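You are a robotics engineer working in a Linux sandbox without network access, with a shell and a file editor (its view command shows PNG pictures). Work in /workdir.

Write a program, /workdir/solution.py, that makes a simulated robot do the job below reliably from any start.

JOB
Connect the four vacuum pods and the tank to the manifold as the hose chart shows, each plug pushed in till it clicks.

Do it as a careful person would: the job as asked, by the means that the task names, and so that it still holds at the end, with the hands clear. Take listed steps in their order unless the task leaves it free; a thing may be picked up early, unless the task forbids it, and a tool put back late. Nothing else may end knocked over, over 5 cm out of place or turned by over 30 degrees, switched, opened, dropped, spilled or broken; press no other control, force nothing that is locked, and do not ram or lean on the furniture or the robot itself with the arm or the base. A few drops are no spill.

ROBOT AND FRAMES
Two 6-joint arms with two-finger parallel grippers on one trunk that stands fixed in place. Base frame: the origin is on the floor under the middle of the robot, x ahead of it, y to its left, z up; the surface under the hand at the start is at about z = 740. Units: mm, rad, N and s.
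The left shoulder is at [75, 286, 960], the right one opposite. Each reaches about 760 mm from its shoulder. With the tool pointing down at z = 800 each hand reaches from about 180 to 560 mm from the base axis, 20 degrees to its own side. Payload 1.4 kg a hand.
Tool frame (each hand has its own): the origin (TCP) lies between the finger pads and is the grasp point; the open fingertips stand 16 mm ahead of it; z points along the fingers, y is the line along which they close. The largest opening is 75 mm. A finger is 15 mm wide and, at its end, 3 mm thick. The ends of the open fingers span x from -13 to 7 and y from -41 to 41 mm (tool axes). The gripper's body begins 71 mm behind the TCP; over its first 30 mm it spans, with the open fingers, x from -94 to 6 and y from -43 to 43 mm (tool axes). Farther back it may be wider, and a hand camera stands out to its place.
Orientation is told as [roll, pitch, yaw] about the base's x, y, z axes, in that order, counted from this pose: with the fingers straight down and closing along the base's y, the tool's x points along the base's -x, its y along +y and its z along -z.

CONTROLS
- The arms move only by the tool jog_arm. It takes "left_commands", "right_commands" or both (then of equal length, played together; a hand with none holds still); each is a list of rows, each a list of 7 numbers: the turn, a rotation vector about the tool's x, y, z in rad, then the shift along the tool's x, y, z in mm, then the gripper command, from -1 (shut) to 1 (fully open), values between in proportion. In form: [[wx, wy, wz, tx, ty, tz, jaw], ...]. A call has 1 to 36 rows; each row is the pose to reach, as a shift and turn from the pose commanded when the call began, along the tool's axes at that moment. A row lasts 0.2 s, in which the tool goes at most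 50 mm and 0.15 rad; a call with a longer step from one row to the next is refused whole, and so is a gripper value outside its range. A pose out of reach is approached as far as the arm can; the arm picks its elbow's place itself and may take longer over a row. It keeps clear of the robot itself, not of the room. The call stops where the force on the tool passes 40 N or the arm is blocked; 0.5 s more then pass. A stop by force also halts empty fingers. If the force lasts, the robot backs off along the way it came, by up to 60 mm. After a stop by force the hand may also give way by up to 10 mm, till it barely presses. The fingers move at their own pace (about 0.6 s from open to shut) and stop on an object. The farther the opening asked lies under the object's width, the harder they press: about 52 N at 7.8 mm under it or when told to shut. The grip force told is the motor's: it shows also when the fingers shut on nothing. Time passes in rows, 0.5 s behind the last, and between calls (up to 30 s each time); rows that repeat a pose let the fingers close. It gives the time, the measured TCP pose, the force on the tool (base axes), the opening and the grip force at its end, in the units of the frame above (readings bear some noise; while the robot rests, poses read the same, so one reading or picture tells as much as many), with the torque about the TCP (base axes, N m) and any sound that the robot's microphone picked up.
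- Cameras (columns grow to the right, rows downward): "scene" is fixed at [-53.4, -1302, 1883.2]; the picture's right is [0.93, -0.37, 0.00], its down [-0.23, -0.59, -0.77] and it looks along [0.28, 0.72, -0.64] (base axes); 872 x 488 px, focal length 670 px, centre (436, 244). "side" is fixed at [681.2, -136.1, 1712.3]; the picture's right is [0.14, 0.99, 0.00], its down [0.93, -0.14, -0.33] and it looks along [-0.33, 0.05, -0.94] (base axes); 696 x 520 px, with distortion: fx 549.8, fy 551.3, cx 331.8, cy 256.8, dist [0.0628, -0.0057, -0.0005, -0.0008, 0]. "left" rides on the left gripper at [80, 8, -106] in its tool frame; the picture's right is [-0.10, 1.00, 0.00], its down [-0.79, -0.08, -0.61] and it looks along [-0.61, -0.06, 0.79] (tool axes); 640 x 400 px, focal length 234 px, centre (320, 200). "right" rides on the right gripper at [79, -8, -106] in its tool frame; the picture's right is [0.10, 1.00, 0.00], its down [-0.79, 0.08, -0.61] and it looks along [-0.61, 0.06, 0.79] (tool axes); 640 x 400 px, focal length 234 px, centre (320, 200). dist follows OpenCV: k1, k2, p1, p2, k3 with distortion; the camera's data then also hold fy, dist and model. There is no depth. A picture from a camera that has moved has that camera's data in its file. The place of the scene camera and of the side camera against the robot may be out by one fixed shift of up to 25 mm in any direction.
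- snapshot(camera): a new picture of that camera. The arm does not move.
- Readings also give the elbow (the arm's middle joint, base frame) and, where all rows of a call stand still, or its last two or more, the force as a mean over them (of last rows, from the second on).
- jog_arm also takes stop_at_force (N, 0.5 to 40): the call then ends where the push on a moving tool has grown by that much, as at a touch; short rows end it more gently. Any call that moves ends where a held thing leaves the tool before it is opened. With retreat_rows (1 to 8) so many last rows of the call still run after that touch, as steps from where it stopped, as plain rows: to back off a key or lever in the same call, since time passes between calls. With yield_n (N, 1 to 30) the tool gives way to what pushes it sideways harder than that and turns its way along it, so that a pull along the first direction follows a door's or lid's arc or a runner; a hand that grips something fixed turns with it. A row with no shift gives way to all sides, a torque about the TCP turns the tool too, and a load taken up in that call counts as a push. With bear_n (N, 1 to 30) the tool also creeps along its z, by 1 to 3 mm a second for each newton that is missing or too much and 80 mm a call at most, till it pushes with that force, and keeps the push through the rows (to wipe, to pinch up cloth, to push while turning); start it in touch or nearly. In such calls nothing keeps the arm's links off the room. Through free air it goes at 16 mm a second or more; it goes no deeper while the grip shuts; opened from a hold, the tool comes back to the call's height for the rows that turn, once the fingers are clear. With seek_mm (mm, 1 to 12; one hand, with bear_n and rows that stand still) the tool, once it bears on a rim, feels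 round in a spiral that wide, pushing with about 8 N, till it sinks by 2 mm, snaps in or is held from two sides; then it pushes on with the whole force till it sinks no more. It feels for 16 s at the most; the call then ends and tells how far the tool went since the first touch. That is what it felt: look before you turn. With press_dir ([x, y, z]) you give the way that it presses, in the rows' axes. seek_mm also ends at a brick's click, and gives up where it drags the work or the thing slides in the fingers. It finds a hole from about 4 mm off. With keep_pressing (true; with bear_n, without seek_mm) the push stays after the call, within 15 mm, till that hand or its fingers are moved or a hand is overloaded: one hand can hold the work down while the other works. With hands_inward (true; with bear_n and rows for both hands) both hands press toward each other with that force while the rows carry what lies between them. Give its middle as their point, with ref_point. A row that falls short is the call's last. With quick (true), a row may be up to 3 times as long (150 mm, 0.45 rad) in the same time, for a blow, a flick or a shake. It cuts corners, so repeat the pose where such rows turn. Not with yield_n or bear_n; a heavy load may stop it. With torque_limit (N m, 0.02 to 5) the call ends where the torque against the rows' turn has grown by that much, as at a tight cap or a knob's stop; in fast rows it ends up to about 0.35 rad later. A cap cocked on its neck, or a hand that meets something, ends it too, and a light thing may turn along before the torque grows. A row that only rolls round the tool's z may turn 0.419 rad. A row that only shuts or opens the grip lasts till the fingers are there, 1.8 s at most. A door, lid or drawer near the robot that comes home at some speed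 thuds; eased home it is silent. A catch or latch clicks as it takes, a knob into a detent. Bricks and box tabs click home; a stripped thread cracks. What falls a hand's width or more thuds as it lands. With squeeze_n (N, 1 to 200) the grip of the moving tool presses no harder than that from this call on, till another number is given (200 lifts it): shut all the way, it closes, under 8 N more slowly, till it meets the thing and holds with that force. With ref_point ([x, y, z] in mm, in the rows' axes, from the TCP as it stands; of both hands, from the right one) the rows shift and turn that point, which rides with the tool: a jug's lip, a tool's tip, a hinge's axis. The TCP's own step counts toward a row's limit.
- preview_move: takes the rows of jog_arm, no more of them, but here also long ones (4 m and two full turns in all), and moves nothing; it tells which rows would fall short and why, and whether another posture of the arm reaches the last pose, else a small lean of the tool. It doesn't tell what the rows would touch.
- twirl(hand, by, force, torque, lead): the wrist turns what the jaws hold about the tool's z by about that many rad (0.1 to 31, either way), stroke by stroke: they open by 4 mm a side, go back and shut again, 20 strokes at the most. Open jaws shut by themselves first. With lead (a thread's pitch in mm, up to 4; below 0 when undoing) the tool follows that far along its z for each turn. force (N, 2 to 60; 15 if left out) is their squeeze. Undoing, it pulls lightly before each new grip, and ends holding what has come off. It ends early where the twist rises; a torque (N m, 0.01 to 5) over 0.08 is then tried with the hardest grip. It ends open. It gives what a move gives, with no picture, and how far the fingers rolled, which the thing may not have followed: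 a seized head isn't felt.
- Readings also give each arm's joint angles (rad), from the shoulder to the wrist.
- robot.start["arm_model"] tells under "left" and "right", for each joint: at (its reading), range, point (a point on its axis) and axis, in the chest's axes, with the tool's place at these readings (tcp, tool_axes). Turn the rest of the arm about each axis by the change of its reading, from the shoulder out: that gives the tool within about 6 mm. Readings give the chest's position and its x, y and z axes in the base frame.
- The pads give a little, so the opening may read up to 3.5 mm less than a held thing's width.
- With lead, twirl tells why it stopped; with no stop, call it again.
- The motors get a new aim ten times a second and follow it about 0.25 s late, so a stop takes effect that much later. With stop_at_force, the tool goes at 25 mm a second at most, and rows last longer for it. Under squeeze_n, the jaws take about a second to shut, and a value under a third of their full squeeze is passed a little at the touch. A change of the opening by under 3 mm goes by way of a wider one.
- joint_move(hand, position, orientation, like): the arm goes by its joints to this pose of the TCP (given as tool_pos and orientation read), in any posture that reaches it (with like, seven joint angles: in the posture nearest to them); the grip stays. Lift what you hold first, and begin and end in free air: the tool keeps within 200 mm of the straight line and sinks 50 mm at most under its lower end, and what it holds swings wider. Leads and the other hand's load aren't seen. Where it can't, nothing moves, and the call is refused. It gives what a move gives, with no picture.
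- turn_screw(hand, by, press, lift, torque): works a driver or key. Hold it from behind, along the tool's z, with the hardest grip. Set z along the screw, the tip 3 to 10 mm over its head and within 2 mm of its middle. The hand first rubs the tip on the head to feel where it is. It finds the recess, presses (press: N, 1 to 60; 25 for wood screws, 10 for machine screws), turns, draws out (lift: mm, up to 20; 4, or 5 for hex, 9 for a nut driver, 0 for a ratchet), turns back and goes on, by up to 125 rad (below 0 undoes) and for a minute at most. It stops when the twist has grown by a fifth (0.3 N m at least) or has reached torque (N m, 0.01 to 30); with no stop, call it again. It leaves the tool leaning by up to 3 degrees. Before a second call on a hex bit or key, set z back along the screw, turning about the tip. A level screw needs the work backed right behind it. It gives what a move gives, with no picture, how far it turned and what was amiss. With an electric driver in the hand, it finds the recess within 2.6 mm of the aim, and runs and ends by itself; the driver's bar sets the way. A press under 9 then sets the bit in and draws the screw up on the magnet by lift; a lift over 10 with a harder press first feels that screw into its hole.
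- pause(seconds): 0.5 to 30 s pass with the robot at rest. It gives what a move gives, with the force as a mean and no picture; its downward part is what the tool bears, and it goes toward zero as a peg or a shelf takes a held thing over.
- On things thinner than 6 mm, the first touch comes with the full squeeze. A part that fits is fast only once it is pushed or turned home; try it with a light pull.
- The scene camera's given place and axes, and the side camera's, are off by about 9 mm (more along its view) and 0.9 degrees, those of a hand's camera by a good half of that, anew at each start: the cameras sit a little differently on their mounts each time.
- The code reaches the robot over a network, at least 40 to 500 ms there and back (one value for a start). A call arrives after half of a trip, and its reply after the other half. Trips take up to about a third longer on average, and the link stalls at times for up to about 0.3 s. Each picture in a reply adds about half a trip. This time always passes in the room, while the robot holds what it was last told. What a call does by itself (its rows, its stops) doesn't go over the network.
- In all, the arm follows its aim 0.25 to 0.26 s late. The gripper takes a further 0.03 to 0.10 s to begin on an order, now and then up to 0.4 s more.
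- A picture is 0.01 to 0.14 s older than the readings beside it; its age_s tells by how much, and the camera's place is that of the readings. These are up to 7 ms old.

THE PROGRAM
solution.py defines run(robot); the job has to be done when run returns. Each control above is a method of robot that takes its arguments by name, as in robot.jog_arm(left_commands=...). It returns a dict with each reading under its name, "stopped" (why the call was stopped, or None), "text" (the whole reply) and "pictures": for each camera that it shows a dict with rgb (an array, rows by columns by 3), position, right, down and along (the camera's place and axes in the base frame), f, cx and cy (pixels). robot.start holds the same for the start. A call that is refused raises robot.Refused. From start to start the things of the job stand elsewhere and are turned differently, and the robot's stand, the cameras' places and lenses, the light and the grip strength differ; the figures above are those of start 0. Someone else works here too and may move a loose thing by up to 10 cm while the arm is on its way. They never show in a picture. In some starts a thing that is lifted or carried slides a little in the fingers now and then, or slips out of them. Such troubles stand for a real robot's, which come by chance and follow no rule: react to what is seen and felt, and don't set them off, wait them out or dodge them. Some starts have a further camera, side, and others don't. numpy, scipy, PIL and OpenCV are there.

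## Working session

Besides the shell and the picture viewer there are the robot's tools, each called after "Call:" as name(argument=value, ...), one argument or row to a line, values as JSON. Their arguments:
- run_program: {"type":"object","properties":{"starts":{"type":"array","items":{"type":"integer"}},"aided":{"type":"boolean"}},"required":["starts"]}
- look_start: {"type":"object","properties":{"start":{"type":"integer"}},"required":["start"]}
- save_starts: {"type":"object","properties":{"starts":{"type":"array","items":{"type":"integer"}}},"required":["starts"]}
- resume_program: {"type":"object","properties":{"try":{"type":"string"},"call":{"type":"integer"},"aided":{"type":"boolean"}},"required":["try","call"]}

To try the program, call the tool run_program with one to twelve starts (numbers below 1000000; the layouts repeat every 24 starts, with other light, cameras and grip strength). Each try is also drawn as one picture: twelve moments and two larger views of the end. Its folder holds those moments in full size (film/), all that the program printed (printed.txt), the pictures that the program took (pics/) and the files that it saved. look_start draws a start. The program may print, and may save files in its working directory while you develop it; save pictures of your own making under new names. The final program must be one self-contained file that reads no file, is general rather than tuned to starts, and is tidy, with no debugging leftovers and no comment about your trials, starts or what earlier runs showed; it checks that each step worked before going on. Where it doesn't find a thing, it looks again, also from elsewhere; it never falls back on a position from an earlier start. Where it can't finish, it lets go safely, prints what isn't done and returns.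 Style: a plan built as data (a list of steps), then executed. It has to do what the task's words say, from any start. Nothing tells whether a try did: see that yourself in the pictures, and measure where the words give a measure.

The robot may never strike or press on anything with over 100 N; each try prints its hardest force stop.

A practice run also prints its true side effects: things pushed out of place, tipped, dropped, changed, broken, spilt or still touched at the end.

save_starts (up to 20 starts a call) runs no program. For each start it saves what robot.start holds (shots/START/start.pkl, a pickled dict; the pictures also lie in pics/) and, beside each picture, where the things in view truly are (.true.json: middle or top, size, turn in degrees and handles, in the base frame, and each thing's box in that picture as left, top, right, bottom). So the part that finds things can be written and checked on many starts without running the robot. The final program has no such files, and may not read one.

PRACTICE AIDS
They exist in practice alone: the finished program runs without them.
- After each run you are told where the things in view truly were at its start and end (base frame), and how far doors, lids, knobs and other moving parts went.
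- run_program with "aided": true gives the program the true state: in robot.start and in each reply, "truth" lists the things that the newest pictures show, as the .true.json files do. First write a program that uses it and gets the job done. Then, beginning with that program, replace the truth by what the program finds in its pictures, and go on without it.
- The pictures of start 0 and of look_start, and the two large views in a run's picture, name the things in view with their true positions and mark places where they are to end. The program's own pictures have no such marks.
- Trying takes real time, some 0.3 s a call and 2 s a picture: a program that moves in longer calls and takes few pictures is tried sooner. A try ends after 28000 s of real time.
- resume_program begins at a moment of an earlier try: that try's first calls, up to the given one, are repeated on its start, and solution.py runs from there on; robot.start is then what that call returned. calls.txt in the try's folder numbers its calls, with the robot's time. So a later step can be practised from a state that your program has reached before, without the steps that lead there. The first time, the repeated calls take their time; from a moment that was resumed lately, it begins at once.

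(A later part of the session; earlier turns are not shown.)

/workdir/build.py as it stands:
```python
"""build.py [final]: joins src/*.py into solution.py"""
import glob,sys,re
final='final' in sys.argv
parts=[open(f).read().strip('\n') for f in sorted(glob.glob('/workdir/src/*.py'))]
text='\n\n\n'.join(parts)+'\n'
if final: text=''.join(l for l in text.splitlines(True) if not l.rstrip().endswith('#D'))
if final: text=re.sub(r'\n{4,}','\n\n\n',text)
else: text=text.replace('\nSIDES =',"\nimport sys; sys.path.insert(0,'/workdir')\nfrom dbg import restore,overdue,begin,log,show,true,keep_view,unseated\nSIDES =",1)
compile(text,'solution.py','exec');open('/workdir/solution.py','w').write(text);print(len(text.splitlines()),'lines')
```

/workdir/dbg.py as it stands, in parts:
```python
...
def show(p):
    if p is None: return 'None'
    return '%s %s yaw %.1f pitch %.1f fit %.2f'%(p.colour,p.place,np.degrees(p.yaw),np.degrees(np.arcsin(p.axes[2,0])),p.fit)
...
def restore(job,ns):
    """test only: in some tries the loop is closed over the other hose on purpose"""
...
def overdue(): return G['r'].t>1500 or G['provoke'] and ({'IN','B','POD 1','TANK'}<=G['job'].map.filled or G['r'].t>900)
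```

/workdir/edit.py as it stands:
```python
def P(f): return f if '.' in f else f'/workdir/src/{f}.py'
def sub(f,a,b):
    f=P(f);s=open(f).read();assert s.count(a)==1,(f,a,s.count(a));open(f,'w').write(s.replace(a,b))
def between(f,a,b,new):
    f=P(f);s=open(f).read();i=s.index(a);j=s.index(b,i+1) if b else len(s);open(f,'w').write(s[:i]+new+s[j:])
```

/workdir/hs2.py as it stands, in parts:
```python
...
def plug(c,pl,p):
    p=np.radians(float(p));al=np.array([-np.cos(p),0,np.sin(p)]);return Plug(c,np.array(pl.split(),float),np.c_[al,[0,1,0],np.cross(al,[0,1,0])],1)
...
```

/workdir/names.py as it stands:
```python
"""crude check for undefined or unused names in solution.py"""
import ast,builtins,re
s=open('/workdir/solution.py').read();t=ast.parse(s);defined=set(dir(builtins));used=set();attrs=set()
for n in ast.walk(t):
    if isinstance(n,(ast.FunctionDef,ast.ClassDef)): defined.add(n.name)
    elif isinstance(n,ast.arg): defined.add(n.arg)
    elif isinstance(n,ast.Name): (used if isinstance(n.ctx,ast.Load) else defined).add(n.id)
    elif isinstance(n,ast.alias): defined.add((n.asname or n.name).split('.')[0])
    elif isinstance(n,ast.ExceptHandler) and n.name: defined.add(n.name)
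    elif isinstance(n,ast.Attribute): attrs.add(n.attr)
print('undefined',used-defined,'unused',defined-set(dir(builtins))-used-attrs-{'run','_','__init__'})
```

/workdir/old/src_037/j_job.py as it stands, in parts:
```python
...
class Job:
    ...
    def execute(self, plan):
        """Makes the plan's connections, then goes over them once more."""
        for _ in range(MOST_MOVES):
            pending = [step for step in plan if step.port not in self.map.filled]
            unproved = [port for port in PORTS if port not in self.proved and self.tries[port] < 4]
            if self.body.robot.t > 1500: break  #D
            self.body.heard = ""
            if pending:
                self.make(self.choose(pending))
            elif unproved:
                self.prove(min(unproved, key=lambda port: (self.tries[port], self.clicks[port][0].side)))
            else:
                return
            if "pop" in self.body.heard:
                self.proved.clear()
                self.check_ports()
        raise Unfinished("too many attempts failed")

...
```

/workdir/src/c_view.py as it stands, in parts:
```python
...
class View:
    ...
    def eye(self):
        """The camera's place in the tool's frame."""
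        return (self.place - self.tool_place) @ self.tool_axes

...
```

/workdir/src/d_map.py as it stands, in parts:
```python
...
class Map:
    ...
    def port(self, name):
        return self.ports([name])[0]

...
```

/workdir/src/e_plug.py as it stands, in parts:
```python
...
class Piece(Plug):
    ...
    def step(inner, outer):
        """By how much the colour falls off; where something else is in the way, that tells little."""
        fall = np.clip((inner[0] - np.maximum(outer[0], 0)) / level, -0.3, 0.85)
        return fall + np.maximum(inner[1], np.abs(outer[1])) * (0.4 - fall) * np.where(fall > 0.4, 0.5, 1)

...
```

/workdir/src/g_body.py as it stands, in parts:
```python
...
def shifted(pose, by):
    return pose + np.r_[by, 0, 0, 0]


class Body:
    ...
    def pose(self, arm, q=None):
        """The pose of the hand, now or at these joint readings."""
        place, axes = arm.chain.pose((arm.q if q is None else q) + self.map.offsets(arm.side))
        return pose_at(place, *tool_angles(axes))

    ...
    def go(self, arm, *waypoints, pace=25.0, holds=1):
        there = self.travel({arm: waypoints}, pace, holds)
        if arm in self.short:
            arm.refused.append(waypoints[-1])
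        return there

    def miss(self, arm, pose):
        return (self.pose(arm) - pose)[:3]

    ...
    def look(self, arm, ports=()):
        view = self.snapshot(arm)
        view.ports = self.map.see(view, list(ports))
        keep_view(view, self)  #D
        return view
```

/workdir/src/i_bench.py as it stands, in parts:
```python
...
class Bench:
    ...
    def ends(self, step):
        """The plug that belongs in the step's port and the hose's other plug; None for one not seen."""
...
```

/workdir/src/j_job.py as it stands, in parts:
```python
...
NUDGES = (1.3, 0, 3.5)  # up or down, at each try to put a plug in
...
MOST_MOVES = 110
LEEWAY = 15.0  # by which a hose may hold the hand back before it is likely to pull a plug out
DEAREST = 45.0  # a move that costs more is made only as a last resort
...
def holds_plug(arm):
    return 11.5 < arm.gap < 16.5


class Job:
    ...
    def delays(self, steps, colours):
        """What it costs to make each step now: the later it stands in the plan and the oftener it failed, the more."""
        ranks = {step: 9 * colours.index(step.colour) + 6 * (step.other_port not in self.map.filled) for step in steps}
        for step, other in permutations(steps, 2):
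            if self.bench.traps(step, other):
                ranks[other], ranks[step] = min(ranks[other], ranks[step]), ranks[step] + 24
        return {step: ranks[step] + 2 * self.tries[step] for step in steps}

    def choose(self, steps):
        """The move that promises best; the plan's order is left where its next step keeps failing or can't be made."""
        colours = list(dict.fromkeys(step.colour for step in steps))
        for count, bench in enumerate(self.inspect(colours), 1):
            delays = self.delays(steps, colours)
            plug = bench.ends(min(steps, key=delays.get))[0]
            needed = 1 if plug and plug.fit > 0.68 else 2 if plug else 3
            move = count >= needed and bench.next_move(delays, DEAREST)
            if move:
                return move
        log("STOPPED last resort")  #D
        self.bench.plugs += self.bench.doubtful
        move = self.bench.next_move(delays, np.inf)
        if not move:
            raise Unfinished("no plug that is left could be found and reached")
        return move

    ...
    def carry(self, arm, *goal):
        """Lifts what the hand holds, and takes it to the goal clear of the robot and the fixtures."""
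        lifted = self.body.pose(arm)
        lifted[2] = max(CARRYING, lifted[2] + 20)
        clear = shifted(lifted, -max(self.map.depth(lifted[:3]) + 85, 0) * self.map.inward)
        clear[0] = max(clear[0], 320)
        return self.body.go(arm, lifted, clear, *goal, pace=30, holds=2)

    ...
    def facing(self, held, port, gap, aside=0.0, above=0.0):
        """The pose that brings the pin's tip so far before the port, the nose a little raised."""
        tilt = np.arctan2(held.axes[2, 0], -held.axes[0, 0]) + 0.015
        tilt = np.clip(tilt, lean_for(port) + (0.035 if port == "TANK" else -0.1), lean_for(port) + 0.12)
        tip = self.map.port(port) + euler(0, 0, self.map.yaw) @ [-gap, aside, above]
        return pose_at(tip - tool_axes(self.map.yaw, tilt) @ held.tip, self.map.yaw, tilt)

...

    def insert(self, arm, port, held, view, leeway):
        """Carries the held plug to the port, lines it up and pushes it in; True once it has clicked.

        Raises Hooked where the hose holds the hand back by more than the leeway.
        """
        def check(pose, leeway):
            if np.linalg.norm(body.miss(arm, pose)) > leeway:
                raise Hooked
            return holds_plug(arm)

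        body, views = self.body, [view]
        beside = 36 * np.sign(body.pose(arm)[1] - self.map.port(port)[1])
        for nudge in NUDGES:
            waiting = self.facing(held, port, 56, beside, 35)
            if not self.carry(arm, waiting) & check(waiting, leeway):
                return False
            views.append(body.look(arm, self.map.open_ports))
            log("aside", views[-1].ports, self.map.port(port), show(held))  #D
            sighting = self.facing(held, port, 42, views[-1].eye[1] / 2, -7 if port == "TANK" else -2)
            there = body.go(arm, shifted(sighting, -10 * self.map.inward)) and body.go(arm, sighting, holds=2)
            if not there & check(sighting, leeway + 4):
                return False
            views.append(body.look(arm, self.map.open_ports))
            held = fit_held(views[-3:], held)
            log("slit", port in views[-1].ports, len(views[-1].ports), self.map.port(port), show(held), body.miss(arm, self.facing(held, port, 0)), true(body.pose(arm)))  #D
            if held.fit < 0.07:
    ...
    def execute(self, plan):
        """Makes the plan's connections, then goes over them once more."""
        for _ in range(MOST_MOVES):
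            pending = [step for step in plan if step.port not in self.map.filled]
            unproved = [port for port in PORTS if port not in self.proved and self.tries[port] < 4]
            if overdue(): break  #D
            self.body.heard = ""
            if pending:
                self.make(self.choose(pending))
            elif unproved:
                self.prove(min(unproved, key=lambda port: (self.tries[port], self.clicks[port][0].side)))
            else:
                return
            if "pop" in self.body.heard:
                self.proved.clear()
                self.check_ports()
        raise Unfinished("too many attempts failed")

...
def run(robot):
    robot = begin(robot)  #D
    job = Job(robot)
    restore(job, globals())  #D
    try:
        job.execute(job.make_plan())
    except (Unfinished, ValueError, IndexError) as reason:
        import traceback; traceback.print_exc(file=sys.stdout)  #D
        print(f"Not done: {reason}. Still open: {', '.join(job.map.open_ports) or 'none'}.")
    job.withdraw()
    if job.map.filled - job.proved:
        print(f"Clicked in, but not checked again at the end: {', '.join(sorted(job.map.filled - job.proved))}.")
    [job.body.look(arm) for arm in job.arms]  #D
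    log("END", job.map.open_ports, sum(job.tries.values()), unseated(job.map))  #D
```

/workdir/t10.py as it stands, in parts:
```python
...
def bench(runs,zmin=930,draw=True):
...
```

```bash
cd /workdir && cat > /tmp/e.py <<'E'
import sys; sys.path.insert(0,'/workdir')
from edit import *
between('j_job','''    def insert(self, arm, port, held, view, leeway):''','''            views.append(body.look(arm, self.map.open_ports))
            held = fit_held''','''    def brought(self, arm, pose, leeway):
        """Whether the plug is still in the fingers; raises Hooked if the hand is held back from the pose."""
        if np.linalg.norm(self.body.miss(arm, pose)) > leeway:
            raise Hooked
        return holds_plug(arm)

    def insert(self, arm, port, held, view, leeway):
        """Carries the held plug to the port, lines it up and pushes it in; True once it has clicked."""
        body, views = self.body, [view]
        beside = 36 * np.sign(body.pose(arm)[1] - self.map.port(port)[1])
        for nudge in NUDGES:
            waiting = self.facing(held, port, 56, beside, 35)
            self.carry(arm, waiting)
            if not self.brought(arm, waiting, leeway):
                return False
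            views.append(body.look(arm, self.map.open_ports))
            log("aside", views[-1].ports, self.map.port(port), show(held))  #D
            sighting = self.facing(held, port, 42, views[-1].eye[1] / 2, -7 if port == "TANK" else -2)
            if body.go(arm, shifted(sighting, -10 * self.map.inward)):
                body.go(arm, sighting, holds=2)
            if not self.brought(arm, sighting, leeway + 4):
                return False
''')
sub('j_job','''            plug = bench.ends(min(steps, key=delays.get))[0]
            needed = 1 if plug and plug.fit > 0.68 else 2 if plug else 3
''','''            first = min(steps, key=delays.get)
            plugs = [bench.ends(step)[0] for step in steps if step == first or step.other_port in self.map.filled]
            needed = 3 if not all(plugs) else 1 if bench.ends(first)[0].fit > 0.68 else 2
''')
sub('j_job','''    restore(job, globals())  #D
''','')
sub('j_job','if overdue(): break  #D','if self.body.robot.t > 1500: break  #D')
sub('j_job','''LEEWAY = 15.0  # by which a hose may hold the hand back before it is likely to pull a plug out''','''LEEWAY = 15.0  # a hose that holds the hand back by more is about to pull some plug out''')
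E
python /tmp/e.py; sed -i 's/import restore,overdue,begin,log/import begin,log/' build.py; python build.py && python names.py; sed -n '/def brought/,/def prove/p' src/j_job.py; grep -n "def __bool__\|class Plug\|^Piece\|class Piece" src/*.py
```

```text
1862 lines
undefined set() unused set()
    def brought(self, arm, pose, leeway):
        """Whether the plug is still in the fingers; raises Hooked if the hand is held back from the pose."""
        if np.linalg.norm(self.body.miss(arm, pose)) > leeway:
            raise Hooked
        return holds_plug(arm)

    def insert(self, arm, port, held, view, leeway):
        """Carries the held plug to the port, lines it up and pushes it in; True once it has clicked."""
        body, views = self.body, [view]
        beside = 36 * np.sign(body.pose(arm)[1] - self.map.port(port)[1])
        for nudge in NUDGES:
            waiting = self.facing(held, port, 56, beside, 35)
            self.carry(arm, waiting)
            if not self.brought(arm, waiting, leeway):
                return False
            views.append(body.look(arm, self.map.open_ports))
            log("aside", views[-1].ports, self.map.port(port), show(held))  #D
            sighting = self.facing(held, port, 42, views[-1].eye[1] / 2, -7 if port == "TANK" else -2)
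            if body.go(arm, shifted(sighting, -10 * self.map.inward)):
                body.go(arm, sighting, holds=2)
            if not self.brought(arm, sighting, leeway + 4):
                return False
            views.append(body.look(arm, self.map.open_ports))
            held = fit_held(views[-3:], held)
            log("slit", port in views[-1].ports, len(views[-1].ports), self.map.port(port), show(held), body.miss(arm, self.facing(held, port, 0)), true(body.pose(arm)))  #D
            if held.fit < 0.07:
                return False
            # Along the camera's line of sight, the pin meets the hole even if its distance is misjudged.
            sight = tool_axes(*self.facing(held, port, 0)[3:]) @ (held.tip - views[-1].eye)
            for gap in (22, 13, 6, -3):
                pose = self.facing(held, port, gap, 0, nudge - gap * sight[2] / (sight @ self.map.inward))
                body.go(arm, pose)
                log("near", gap, body.miss(arm, pose), true(pose))  #D
                if gap > 0 and np.linalg.norm(body.miss(arm, pose)) > 11:
                    return False
            if self.press(arm, held, 2):
                self.clicks[port] = arm, arm.q, held
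                return True
            body.go(arm, shifted(pose, -30 * self.map.inward))
        return False

    def connect(self, move):
        """Takes a plug and puts it into its port; one that won't go in is laid down again."""
        arm, port, hold = move.grasps[0].arm, move.step.port, self.take(move)
        secured = hold and self.secure(arm, hold.held, hold.view)
        if not secured:
            return False
        plain = hold.grasp._replace(skew=0, roll=0)
        try:
            if self.insert(arm, port, *secured, LEEWAY + 3 * self.hooks[move.step]):
                self.map.filled.add(port)
            elif holds_plug(arm):
                self.put_down(plain, self.bench.resting_place(move, plain))
        except Hooked:
            # The plug goes back the way it came, and counts as hard to take until its hose has been drawn free.
            log("STOPPED hooked")  #D
            self.hooks[move.step] += 1
            self.failures += 4 * [hold.thing]
            for height in (70, 3):
                self.body.go(arm, hold.grasp.pose(hold.thing, height))
        return True

    def prove(self, port):
src/e_plug.py:24:class Plug(namedtuple("Plug", "colour place axes fit")):
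src/e_plug.py:43:class Piece(Plug):
```

```bash
cd /workdir && cp -r src old/src_040
```

```text
(no output)
```

Call:
run_program(
  starts=[505,507,508,509,513,537,518,521,523,526,527,516],
  aided=true,
)

```text
start 505: the program ran to its end; ended at 725 s after 508 calls; force stops 3, the hardest at 48 N; side effects: none; picture: runs/040_start505/film.png
truly, at the start (base frame, mm): red hose middle [320.0, 62.0, 747.0]; red hose plug middle [379.0, 316.0, 747.0], turned 80.0 degrees; red hose plug middle [263.0, -194.0, 747.0], turned -96.0 degrees; yellow hose middle [235.0, -84.0, 744.0]; yellow hose plug middle [207.0, 176.0, 747.0], turned 34.0 degrees; yellow hose plug middle [264.0, -345.0, 747.0], turned 155.0 degrees; green hose middle [366.0, -62.0, 744.0]; green hose plug middle [372.0, 199.0, 747.0], turned 100.0 degrees; green hose plug middle [363.0, -324.0, 747.0], turned 71.0 degrees; blue hose middle [333.0, -34.0, 744.0]; blue hose plug middle [315.0, 227.0, 747.0], turned 72.0 degrees; blue hose plug middle [320.0, -294.0, 747.0], turned 120.0 degrees; black hose middle [277.0, 89.0, 745.0]; black hose plug middle [279.0, 345.0, 747.0], turned 168.0 degrees; black hose plug middle [351.0, -158.0, 751.0], turned 22.0 degrees; hose chart middle [632.0, -49.0, 873.0], turned -78.0 degrees
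truly, at the end (base frame, mm): red hose middle [300.0, -95.0, 758.0]; red hose plug middle [407.0, 65.0, 771.0], turned 49.0 degrees; red hose plug middle [406.0, -220.0, 771.0], turned -166.0 degrees; yellow hose middle [286.0, 157.0, 756.0]; yellow hose plug middle [407.0, 295.0, 772.0], turned 50.0 degrees; yellow hose plug middle [407.0, 20.0, 771.0], turned -122.0 degrees; green hose middle [298.0, -180.0, 761.0]; green hose plug middle [407.0, -25.0, 772.0], turned -72.0 degrees; green hose plug middle [407.0, -320.0, 771.0], turned -163.0 degrees; blue hose middle [293.0, 36.0, 755.0]; blue hose plug middle [407.0, 190.0, 772.0], turned 57.0 degrees; blue hose plug middle [406.0, -71.0, 772.0], turned 85.0 degrees; black hose middle [307.0, -233.0, 763.0]; black hose plug middle [406.0, -114.0, 771.0], turned 87.0 degrees; black hose plug middle [407.0, -419.0, 772.0], turned 87.0 degrees

start 507: the program ran to its end; ended at 839 s after 514 calls; force stops 0; side effects: none; picture: runs/040_start507/film.png
truly, at the start (base frame, mm): red hose middle [305.0, -66.0, 744.0]; red hose plug middle [292.0, 196.0, 747.0], turned 98.0 degrees; red hose plug middle [318.0, -327.0, 747.0], turned 85.0 degrees; yellow hose middle [242.0, -136.0, 744.0]; yellow hose plug middle [184.0, 120.0, 747.0], turned 26.0 degrees; yellow hose plug middle [299.0, -391.0, 747.0], turned 160.0 degrees; green hose middle [378.0, -47.0, 744.0]; green hose plug middle [393.0, 214.0, 747.0], turned 90.0 degrees; green hose plug middle [368.0, -309.0, 747.0], turned 97.0 degrees; blue hose middle [361.0, 156.0, 745.0]; blue hose plug middle [338.0, 417.0, 747.0], turned 103.0 degrees; blue hose plug middle [396.0, -103.0, 748.0], turned -78.0 degrees; black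 hose middle [323.0, 152.0, 744.0]; black hose plug middle [302.0, 413.0, 747.0], turned 134.0 degrees; black hose plug middle [343.0, -109.0, 747.0], turned 65.0 degrees; hose chart middle [647.0, 43.0, 873.0], turned -85.0 degrees
truly, at the end (base frame, mm): red hose middle [303.0, -57.0, 755.0]; red hose plug middle [407.0, 115.0, 772.0], turned -54.0 degrees; red hose plug middle [407.0, -170.0, 772.0], turned 117.0 degrees; yellow hose middle [286.0, 208.0, 755.0]; yellow hose plug middle [407.0, 345.0, 772.0], turned 3.0 degrees; yellow hose plug middle [407.0, 70.0, 772.0], turned -99.0 degrees; green hose middle [293.0, -139.0, 754.0]; green hose plug middle [407.0, 25.0, 771.0], turned 12.0 degrees; green hose plug middle [407.0, -270.0, 772.0], turned -174.0 degrees; blue hose middle [295.0, 80.0, 757.0]; blue hose plug middle [407.0, 240.0, 772.0], turned 79.0 degrees; blue hose plug middle [407.0, -21.0, 772.0], turned 159.0 degrees; black hose middle [310.0, -181.0, 760.0]; black hose plug middle [407.0, -65.0, 772.0], turned -92.0 degrees; black hose plug middle [407.0, -369.0, 772.0], turned -100.0 degrees

start 508: the program ran to its end; ended at 603 s after 402 calls; force stops 0; side effects: none; picture: runs/040_start508/film.png
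truly, at the start (base frame, mm): red hose middle [395.0, -195.0, 744.0]; red hose plug middle [395.0, 67.0, 747.0], turned 88.0 degrees; red hose plug middle [392.0, -456.0, 747.0], turned 85.0 degrees; yellow hose middle [237.0, -223.0, 744.0]; yellow hose plug middle [250.0, 38.0, 747.0], turned 10.0 degrees; yellow hose plug middle [225.0, -484.0, 747.0], turned 145.0 degrees; green hose middle [427.0, -72.0, 744.0]; green hose plug middle [426.0, 190.0, 747.0], turned 127.0 degrees; green hose plug middle [428.0, -333.0, 747.0], turned 63.0 degrees; blue hose middle [359.0, -73.0, 744.0]; blue hose plug middle [362.0, 188.0, 747.0], turned 94.0 degrees; blue hose plug middle [329.0, -332.0, 747.0], turned 83.0 degrees; black hose middle [274.0, 2.0, 744.0]; black hose plug middle [256.0, 263.0, 747.0], turned 132.0 degrees; black hose plug middle [292.0, -259.0, 747.0], turned 66.0 degrees
truly, at the end (base frame, mm): red hose middle [354.0, -116.0, 758.0]; red hose plug middle [457.0, 15.0, 772.0], turned 72.0 degrees; red hose plug middle [457.0, -270.0, 772.0], turned 138.0 degrees; yellow hose middle [335.0, 108.0, 757.0]; yellow hose plug middle [456.0, 245.0, 771.0], turned 19.0 degrees; yellow hose plug middle [457.0, -30.0, 772.0], turned -115.0 degrees; green hose middle [341.0, -213.0, 756.0]; green hose plug middle [457.0, -75.0, 772.0], turned 33.0 degrees; green hose plug middle [457.0, -369.0, 772.0], turned -141.0 degrees; blue hose middle [337.0, -6.0, 755.0]; blue hose plug middle [457.0, 140.0, 772.0], turned 69.0 degrees; blue hose plug middle [457.0, -120.0, 772.0], turned -93.0 degrees; black hose middle [341.0, -316.0, 756.0]; black hose plug middle [457.0, -165.0, 772.0], turned 26.0 degrees; black hose plug middle [457.0, -469.0, 772.0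], turned -115.0 degrees

start 509: the program ran to its end; ended at 759 s after 562 calls; force stops 2, the hardest at 40 N; side effects: none; picture: runs/040_start509/film.png
truly, at the start (base frame, mm): red hose middle [396.0, -44.0, 747.0]; red hose plug middle [379.0, 216.0, 749.0], turned -169.0 degrees; red hose plug middle [384.0, -305.0, 748.0], turned -8.0 degrees; yellow hose middle [440.0, -182.0, 745.0]; yellow hose plug middle [493.0, 75.0, 748.0], turned -103.0 degrees; yellow hose plug middle [383.0, -437.0, 747.0], turned 73.0 degrees; green hose middle [475.0, -49.0, 744.0]; green hose plug middle [478.0, 212.0, 747.0], turned 99.0 degrees; green hose plug middle [472.0, -311.0, 747.0], turned 64.0 degrees; blue hose middle [405.0, 99.0, 744.0]; blue hose plug middle [382.0, 359.0, 747.0], turned 76.0 degrees; blue hose plug middle [426.0, -162.0, 747.0], turned 98.0 degrees; black hose middle [383.0, 113.0, 746.0]; black hose plug middle [432.0, 370.0, 747.0], turned -60.0 degrees; black hose plug middle [340.0, -145.0, 747.0], turned 148.0 degrees
truly, at the end (base frame, mm): red hose middle [388.0, -28.0, 759.0]; red hose plug middle [507.0, 115.0, 772.0], turned -121.0 degrees; red hose plug middle [507.0, -170.0, 772.0], turned 54.0 degrees; yellow hose middle [426.0, 161.0, 756.0]; yellow hose plug middle [507.0, 345.0, 772.0], turned 91.0 degrees; yellow hose plug middle [506.0, 68.0, 772.0], turned 96.0 degrees; green hose middle [392.0, -120.0, 753.0]; green hose plug middle [506.0, 25.0, 771.0], turned 56.0 degrees; green hose plug middle [507.0, -270.0, 772.0], turned -162.0 degrees; blue hose middle [425.0, 67.0, 763.0]; blue hose plug middle [506.0, 239.0, 772.0], turned 71.0 degrees; blue hose plug middle [506.0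, -18.0, 772.0], turned -111.0 degrees; black hose middle [401.0, -198.0, 756.0]; black hose plug middle [507.0, -64.0, 772.0], turned -94.0 degrees; black hose plug middle [507.0, -370.0, 772.0], turned -126.0 degrees

start 513: the program ran to its end; ended at 767 s after 512 calls; force stops 0; side effects: none; picture: runs/040_start513/film.png
truly, at the start (base frame, mm): red hose middle [363.0, -112.0, 744.0]; red hose plug middle [367.0, 148.0, 747.0], turned -177.0 degrees; red hose plug middle [343.0, -373.0, 747.0], turned 111.0 degrees; yellow hose middle [367.0, -81.0, 746.0]; yellow hose plug middle [288.0, 168.0, 747.0], turned 65.0 degrees; yellow hose plug middle [424.0, -336.0, 747.0], turned 104.0 degrees; green hose middle [477.0, -57.0, 744.0]; green hose plug middle [470.0, 205.0, 747.0], turned 132.0 degrees; green hose plug middle [485.0, -319.0, 747.0], turned 62.0 degrees; blue hose middle [420.0, 88.0, 744.0]; blue hose plug middle [427.0, 350.0, 747.0], turned 83.0 degrees; blue hose plug middle [419.0, -174.0, 747.0], turned 109.0 degrees; black hose middle [342.0, 71.0, 746.0]; black hose plug middle [368.0, 331.0, 747.0], turned 112.0 degrees; black hose plug middle [314.0, -189.0, 747.0], turned 73.0 degrees
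truly, at the end (base frame, mm): red hose middle [387.0, -75.0, 756.0]; red hose plug middle [507.0, 65.0, 772.0], turned 118.0 degrees; red hose plug middle [507.0, -220.0, 771.0], turned -153.0 degrees; yellow hose middle [401.0, 125.0, 757.0]; yellow hose plug middle [507.0, 295.0, 772.0], turned 85.0 degrees; yellow hose plug middle [507.0, 20.0, 772.0], turned -88.0 degrees; green hose middle [402.0, -146.0, 755.0]; green hose plug middle [506.0, -24.0, 771.0], turned -26.0 degrees; green hose plug middle [507.0, -319.0, 772.0], turned -129.0 degrees; blue hose middle [389.0, 44.0, 753.0]; blue hose plug middle [507.0, 190.0, 772.0], turned 55.0 degrees; blue hose plug middle [507.0, -70.0, 772.0], turned -165.0 degrees; black hose middle [391.0, -264.0, 755.0]; black hose plug middle [507.0, -115.0, 772.0], turned -62.0 degrees; black hose plug middle [507.0, -420.0, 771.0], turned -154.0 degrees

start 537: the program ran to its end; ended at 680 s after 471 calls; force stops 0; side effects: none; picture: runs/040_start537/film.png
truly, at the start (base frame, mm): red hose middle [363.0, -112.0, 744.0]; red hose plug middle [368.0, 148.0, 747.0], turned -177.0 degrees; red hose plug middle [342.0, -373.0, 747.0], turned 111.0 degrees; yellow hose middle [367.0, -81.0, 746.0]; yellow hose plug middle [288.0, 168.0, 747.0], turned 65.0 degrees; yellow hose plug middle [424.0, -336.0, 747.0], turned 104.0 degrees; green hose middle [477.0, -57.0, 744.0]; green hose plug middle [470.0, 204.0, 747.0], turned 132.0 degrees; green hose plug middle [485.0, -319.0, 747.0], turned 62.0 degrees; blue hose middle [420.0, 88.0, 744.0]; blue hose plug middle [427.0, 349.0, 747.0], turned 83.0 degrees; blue hose plug middle [419.0, -174.0, 747.0], turned 109.0 degrees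; black hose middle [342.0, 71.0, 746.0]; black hose plug middle [368.0, 331.0, 747.0], turned 112.0 degrees; black hose plug middle [314.0, -190.0, 747.0], turned 72.0 degrees
truly, at the end (base frame, mm): red hose middle [387.0, -79.0, 755.0]; red hose plug middle [507.0, 65.0, 772.0], turned -58.0 degrees; red hose plug middle [507.0, -220.0, 772.0], turned 137.0 degrees; yellow hose middle [389.0, 143.0, 758.0]; yellow hose plug middle [507.0, 295.0, 772.0], turned 53.0 degrees; yellow hose plug middle [507.0, 19.0, 772.0], turned -86.0 degrees; green hose middle [414.0, -134.0, 760.0]; green hose plug middle [507.0, -24.0, 772.0], turned 17.0 degrees; green hose plug middle [507.0, -320.0, 772.0], turned -100.0 degrees; blue hose middle [384.0, 64.0, 753.0]; blue hose plug middle [507.0, 190.0, 772.0], turned 56.0 degrees; blue hose plug middle [507.0, -70.0, 772.0], turned -137.0 degrees; black hose middle [393.0, -262.0, 758.0]; black hose plug middle [506.0, -115.0, 771.0], turned -24.0 degrees; black hose plug middle [507.0, -419.0, 772.0], turned -91.0 degrees

start 518: the program ran to its end; ended at 583 s after 407 calls; force stops 0; side effects: none; picture: runs/040_start518/film.png
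truly, at the start (base frame, mm): red hose middle [389.0, -106.0, 746.0]; red hose plug middle [458.0, 146.0, 748.0], turned -107.0 degrees; red hose plug middle [333.0, -362.0, 747.0], turned 82.0 degrees; yellow hose middle [273.0, -38.0, 744.0]; yellow hose plug middle [267.0, 224.0, 747.0], turned 15.0 degrees; yellow hose plug middle [280.0, -300.0, 747.0], turned 149.0 degrees; green hose middle [421.0, 10.0, 744.0]; green hose plug middle [408.0, 271.0, 747.0], turned 91.0 degrees; green hose plug middle [405.0, -250.0, 747.0], turned 53.0 degrees; blue hose middle [354.0, 82.0, 744.0]; blue hose plug middle [339.0, 343.0, 747.0], turned 82.0 degrees; blue hose plug middle [386.0, -177.0, 748.0], turned -80.0 degrees; black hose middle [402.0, 136.0, 754.0]; black hose plug middle [367.0, 390.0, 747.0], turned 168.0 degrees; black hose plug middle [506.0, -85.0, 811.0], turned 90.0 degrees; hose chart middle [699.0, 98.0, 873.0], turned -82.0 degrees
truly, at the end (base frame, mm): red hose middle [374.0, 45.0, 762.0]; red hose plug middle [457.0, 165.0, 772.0], turned 90.0 degrees; red hose plug middle [457.0, -119.0, 772.0], turned 88.0 degrees; yellow hose middle [336.0, 258.0, 755.0]; yellow hose plug middle [456.0, 395.0, 771.0], turned 9.0 degrees; yellow hose plug middle [457.0, 120.0, 772.0], turned -92.0 degrees; green hose middle [342.0, -60.0, 757.0]; green hose plug middle [457.0, 75.0, 772.0], turned 84.0 degrees; green hose plug middle [457.0, -220.0, 772.0], turned 135.0 degrees; blue hose middle [334.0, 157.0, 756.0]; blue hose plug middle [457.0, 290.0, 772.0], turned 54.0 degrees; blue hose plug middle [457.0, 30.0, 772.0], turned -88.0 degrees; black hose middle [343.0, -161.0, 753.0]; black hose plug middle [456.0, -15.0, 771.0], turned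 37.0 degrees; black hose plug middle [457.0, -320.0, 772.0], turned -128.0 degrees

start 521: the program ran to its end; ended at 562 s after 416 calls; force stops 1, the hardest at 54 N; side effects: none; picture: runs/040_start521/film.png
truly, at the start (base frame, mm): red hose middle [378.0, -8.0, 744.0]; red hose plug middle [438.0, 246.0, 747.0], turned 122.0 degrees; red hose plug middle [319.0, -263.0, 747.0], turned 140.0 degrees; yellow hose middle [286.0, -233.0, 744.0]; yellow hose plug middle [303.0, 28.0, 747.0], turned 72.0 degrees; yellow hose plug middle [274.0, -494.0, 747.0], turned 115.0 degrees; green hose middle [412.0, -167.0, 744.0]; green hose plug middle [434.0, 94.0, 747.0], turned 118.0 degrees; green hose plug middle [391.0, -428.0, 747.0], turned 62.0 degrees; blue hose middle [366.0, -15.0, 746.0]; blue hose plug middle [346.0, 245.0, 747.0], turned 64.0 degrees; blue hose plug middle [388.0, -276.0, 747.0], turned 109.0 degrees; black hose middle [264.0, -102.0, 746.0]; black hose plug middle [251.0, 159.0, 747.0], turned 124.0 degrees; black hose plug middle [307.0, -360.0, 748.0], turned -77.0 degrees; hose chart middle [694.0, -159.0, 873.0], turned -81.0 degrees
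truly, at the end (base frame, mm): red hose middle [347.0, -106.0, 753.0]; red hose plug middle [456.0, 15.0, 771.0], turned 40.0 degrees; red hose plug middle [457.0, -270.0, 772.0], turned 122.0 degrees; yellow hose middle [335.0, 107.0, 758.0]; yellow hose plug middle [457.0, 245.0, 772.0], turned 83.0 degrees; yellow hose plug middle [457.0, -30.0, 772.0], turned -120.0 degrees; green hose middle [339.0, -222.0, 757.0]; green hose plug middle [457.0, -75.0, 772.0], turned -19.0 degrees; green hose plug middle [457.0, -370.0, 772.0], turned -109.0 degrees; blue hose middle [339.0, -4.0, 756.0]; blue hose plug middle [456.0, 140.0, 771.0], turned 51.0 degrees; blue hose plug middle [457.0, -120.0, 772.0], turned 116.0 degrees; black hose middle [341.0, -316.0, 756.0]; black hose plug middle [457.0, -165.0, 772.0], turned 1.0 degrees; black hose plug middle [457.0, -470.0, 772.0], turned -126.0 degrees

start 523: the program ran to its end; ended at 41 s after 24 calls; force stops 0; side effects: none; picture: runs/040_start523/film.png
truly, at the start (base frame, mm): red hose middle [332.0, -83.0, 744.0]; red hose plug middle [335.0, 179.0, 747.0], turned 91.0 degrees; red hose plug middle [330.0, -345.0, 747.0], turned 85.0 degrees; yellow hose middle [227.0, -100.0, 744.0]; yellow hose plug middle [217.0, 161.0, 747.0], turned 15.0 degrees; yellow hose plug middle [236.0, -362.0, 747.0], turned 150.0 degrees; green hose middle [415.0, -104.0, 746.0]; green hose plug middle [385.0, 155.0, 747.0], turned -64.0 degrees; green hose plug middle [415.0, -365.0, 747.0], turned 60.0 degrees; blue hose middle [374.0, -60.0, 744.0]; blue hose plug middle [373.0, 202.0, 747.0], turned 95.0 degrees; blue hose plug middle [375.0, -322.0, 747.0], turned 101.0 degrees; black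 hose middle [418.0, 8.0, 744.0]; black hose plug middle [434.0, 269.0, 747.0], turned 155.0 degrees; black hose plug middle [389.0, -251.0, 747.0], turned 95.0 degrees; hose chart middle [716.0, -154.0, 873.0], turned -84.0 degrees
truly, at the end (base frame, mm): red hose middle [332.0, -83.0, 744.0]; red hose plug middle [335.0, 179.0, 747.0], turned 91.0 degrees; red hose plug middle [330.0, -345.0, 747.0], turned 85.0 degrees; yellow hose middle [227.0, -100.0, 744.0]; yellow hose plug middle [217.0, 161.0, 747.0], turned 15.0 degrees; yellow hose plug middle [236.0, -362.0, 747.0], turned 150.0 degrees; green hose middle [415.0, -104.0, 746.0]; green hose plug middle [385.0, 155.0, 747.0], turned -64.0 degrees; green hose plug middle [415.0, -365.0, 747.0], turned 60.0 degrees; blue hose middle [374.0, -60.0, 744.0]; blue hose plug middle [373.0, 202.0, 747.0], turned 95.0 degrees; blue hose plug middle [375.0, -322.0, 747.0], turned 101.0 degrees; black hose middle [418.0, 8.0, 744.0]; black hose plug middle [434.0, 269.0, 747.0], turned 155.0 degrees; black hose plug middle [389.0, -251.0, 747.0], turned 95.0 degrees

start 526: the program ran to its end; ended at 768 s after 436 calls; force stops 2, the hardest at 40 N; side effects: none; picture: runs/040_start526/film.png
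truly, at the start (base frame, mm): red hose middle [322.0, -102.0, 745.0]; red hose plug middle [353.0, 157.0, 747.0], turned 98.0 degrees; red hose plug middle [267.0, -356.0, 748.0], turned -112.0 degrees; yellow hose middle [288.0, -175.0, 744.0]; yellow hose plug middle [262.0, 85.0, 747.0], turned 62.0 degrees; yellow hose plug middle [318.0, -435.0, 747.0], turned 135.0 degrees; green hose middle [427.0, -53.0, 745.0]; green hose plug middle [385.0, 204.0, 748.0], turned -72.0 degrees; green hose plug middle [441.0, -314.0, 747.0], turned 40.0 degrees; blue hose middle [405.0, 81.0, 744.0]; blue hose plug middle [450.0, 339.0, 747.0], turned -145.0 degrees; blue hose plug middle [365.0, -177.0, 747.0], turned 99.0 degrees; black hose middle [312.0, 56.0, 745.0]; black hose plug middle [354.0, 314.0, 747.0], turned 93.0 degrees; black hose plug middle [239.0, -193.0, 748.0], turned -117.0 degrees; hose chart middle [699.0, -74.0, 873.0], turned -84.0 degrees
truly, at the end (base frame, mm): red hose middle [337.0, -82.0, 757.0]; red hose plug middle [457.0, 65.0, 772.0], turned -38.0 degrees; red hose plug middle [457.0, -220.0, 772.0], turned 67.0 degrees; yellow hose middle [335.0, 157.0, 757.0]; yellow hose plug middle [457.0, 295.0, 772.0], turned 33.0 degrees; yellow hose plug middle [457.0, 20.0, 772.0], turned -98.0 degrees; green hose middle [340.0, -171.0, 755.0]; green hose plug middle [457.0, -25.0, 772.0], turned 30.0 degrees; green hose plug middle [457.0, -320.0, 772.0], turned -131.0 degrees; blue hose middle [334.0, 62.0, 753.0]; blue hose plug middle [457.0, 190.0, 772.0], turned 83.0 degrees; blue hose plug middle [457.0, -70.0, 772.0], turned -118.0 degrees; black hose middle [341.0, -266.0, 758.0]; black hose plug middle [457.0, -115.0, 772.0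], turned -68.0 degrees; black hose plug middle [457.0, -420.0, 772.0], turned -97.0 degrees

start 527: the program ran to its end; ended at 591 s after 444 calls; force stops 0; side effects: none; picture: runs/040_start527/film.png
truly, at the start (base frame, mm): red hose middle [288.0, -16.0, 744.0]; red hose plug middle [261.0, 244.0, 747.0], turned 98.0 degrees; red hose plug middle [315.0, -277.0, 747.0], turned 91.0 degrees; yellow hose middle [200.0, 57.0, 744.0]; yellow hose plug middle [213.0, 318.0, 747.0], turned 10.0 degrees; yellow hose plug middle [186.0, -205.0, 747.0], turned 144.0 degrees; green hose middle [378.0, 106.0, 744.0]; green hose plug middle [370.0, 368.0, 747.0], turned 132.0 degrees; green hose plug middle [386.0, -156.0, 747.0], turned 62.0 degrees; blue hose middle [312.0, 212.0, 744.0]; blue hose plug middle [301.0, 473.0, 747.0], turned 54.0 degrees; blue hose plug middle [324.0, -50.0, 747.0], turned 118.0 degrees; black hose middle [236.0, 172.0, 744.0]; black hose plug middle [225.0, 434.0, 747.0], turned 130.0 degrees; black hose plug middle [247.0, -89.0, 747.0], turned 65.0 degrees; hose chart middle [634.0, 139.0, 873.0], turned -83.0 degrees
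truly, at the end (base frame, mm): red hose middle [288.0, 71.0, 756.0]; red hose plug middle [407.0, 215.0, 772.0], turned 86.0 degrees; red hose plug middle [407.0, -70.0, 772.0], turned 142.0 degrees; yellow hose middle [286.0, 307.0, 758.0]; yellow hose plug middle [407.0, 445.0, 772.0], turned 90.0 degrees; yellow hose plug middle [407.0, 170.0, 772.0], turned 90.0 degrees; green hose middle [289.0, -21.0, 755.0]; green hose plug middle [407.0, 125.0, 772.0], turned 29.0 degrees; green hose plug middle [407.0, -170.0, 772.0], turned -154.0 degrees; blue hose middle [287.0, 219.0, 754.0]; blue hose plug middle [407.0, 340.0, 772.0], turned -76.0 degrees; blue hose plug middle [406.0, 81.0, 772.0], turned 126.0 degrees; black hose middle [291.0, -116.0, 757.0]; black hose plug middle [407.0, 35.0, 772.0], turned -14.0 degrees; black hose plug middle [407.0, -270.0, 771.0], turned -134.0 degrees

start 516: the program ran to its end; ended at 569 s after 412 calls; force stops 0; side effects: none; picture: runs/040_start516/film.png
truly, at the start (base frame, mm): red hose middle [341.0, -79.0, 744.0]; red hose plug middle [333.0, 183.0, 747.0], turned 106.0 degrees; red hose plug middle [337.0, -340.0, 747.0], turned 88.0 degrees; yellow hose middle [220.0, -78.0, 744.0]; yellow hose plug middle [199.0, 183.0, 747.0], turned 18.0 degrees; yellow hose plug middle [241.0, -339.0, 747.0], turned 152.0 degrees; green hose middle [427.0, -50.0, 744.0]; green hose plug middle [426.0, 211.0, 747.0], turned 131.0 degrees; green hose plug middle [429.0, -312.0, 747.0], turned 61.0 degrees; blue hose middle [361.0, 46.0, 744.0]; blue hose plug middle [353.0, 307.0, 747.0], turned 171.0 degrees; blue hose plug middle [354.0, -215.0, 747.0], turned 158.0 degrees; black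 hose middle [287.0, 74.0, 744.0]; black hose plug middle [265.0, 335.0, 747.0], turned 133.0 degrees; black hose plug middle [310.0, -187.0, 747.0], turned 67.0 degrees; hose chart middle [704.0, -73.0, 873.0], turned -86.0 degrees
truly, at the end (base frame, mm): red hose middle [342.0, -28.0, 755.0]; red hose plug middle [457.0, 115.0, 772.0], turned -81.0 degrees; red hose plug middle [457.0, -170.0, 772.0], turned -143.0 degrees; yellow hose middle [335.0, 208.0, 756.0]; yellow hose plug middle [456.0, 345.0, 771.0], turned -6.0 degrees; yellow hose plug middle [457.0, 70.0, 772.0], turned -130.0 degrees; green hose middle [343.0, -127.0, 755.0]; green hose plug middle [457.0, 25.0, 772.0], turned 67.0 degrees; green hose plug middle [457.0, -270.0, 772.0], turned -123.0 degrees; blue hose middle [333.0, 114.0, 753.0]; blue hose plug middle [456.0, 240.0, 771.0], turned 6.0 degrees; blue hose plug middle [456.0, -20.0, 771.0], turned 177.0 degrees; black hose middle [345.0, -202.0, 758.0]; black hose plug middle [457.0, -65.0, 772.0], turned -39.0 degrees; black hose plug middle [457.0, -369.0, 772.0], turned -103.0 degrees
```

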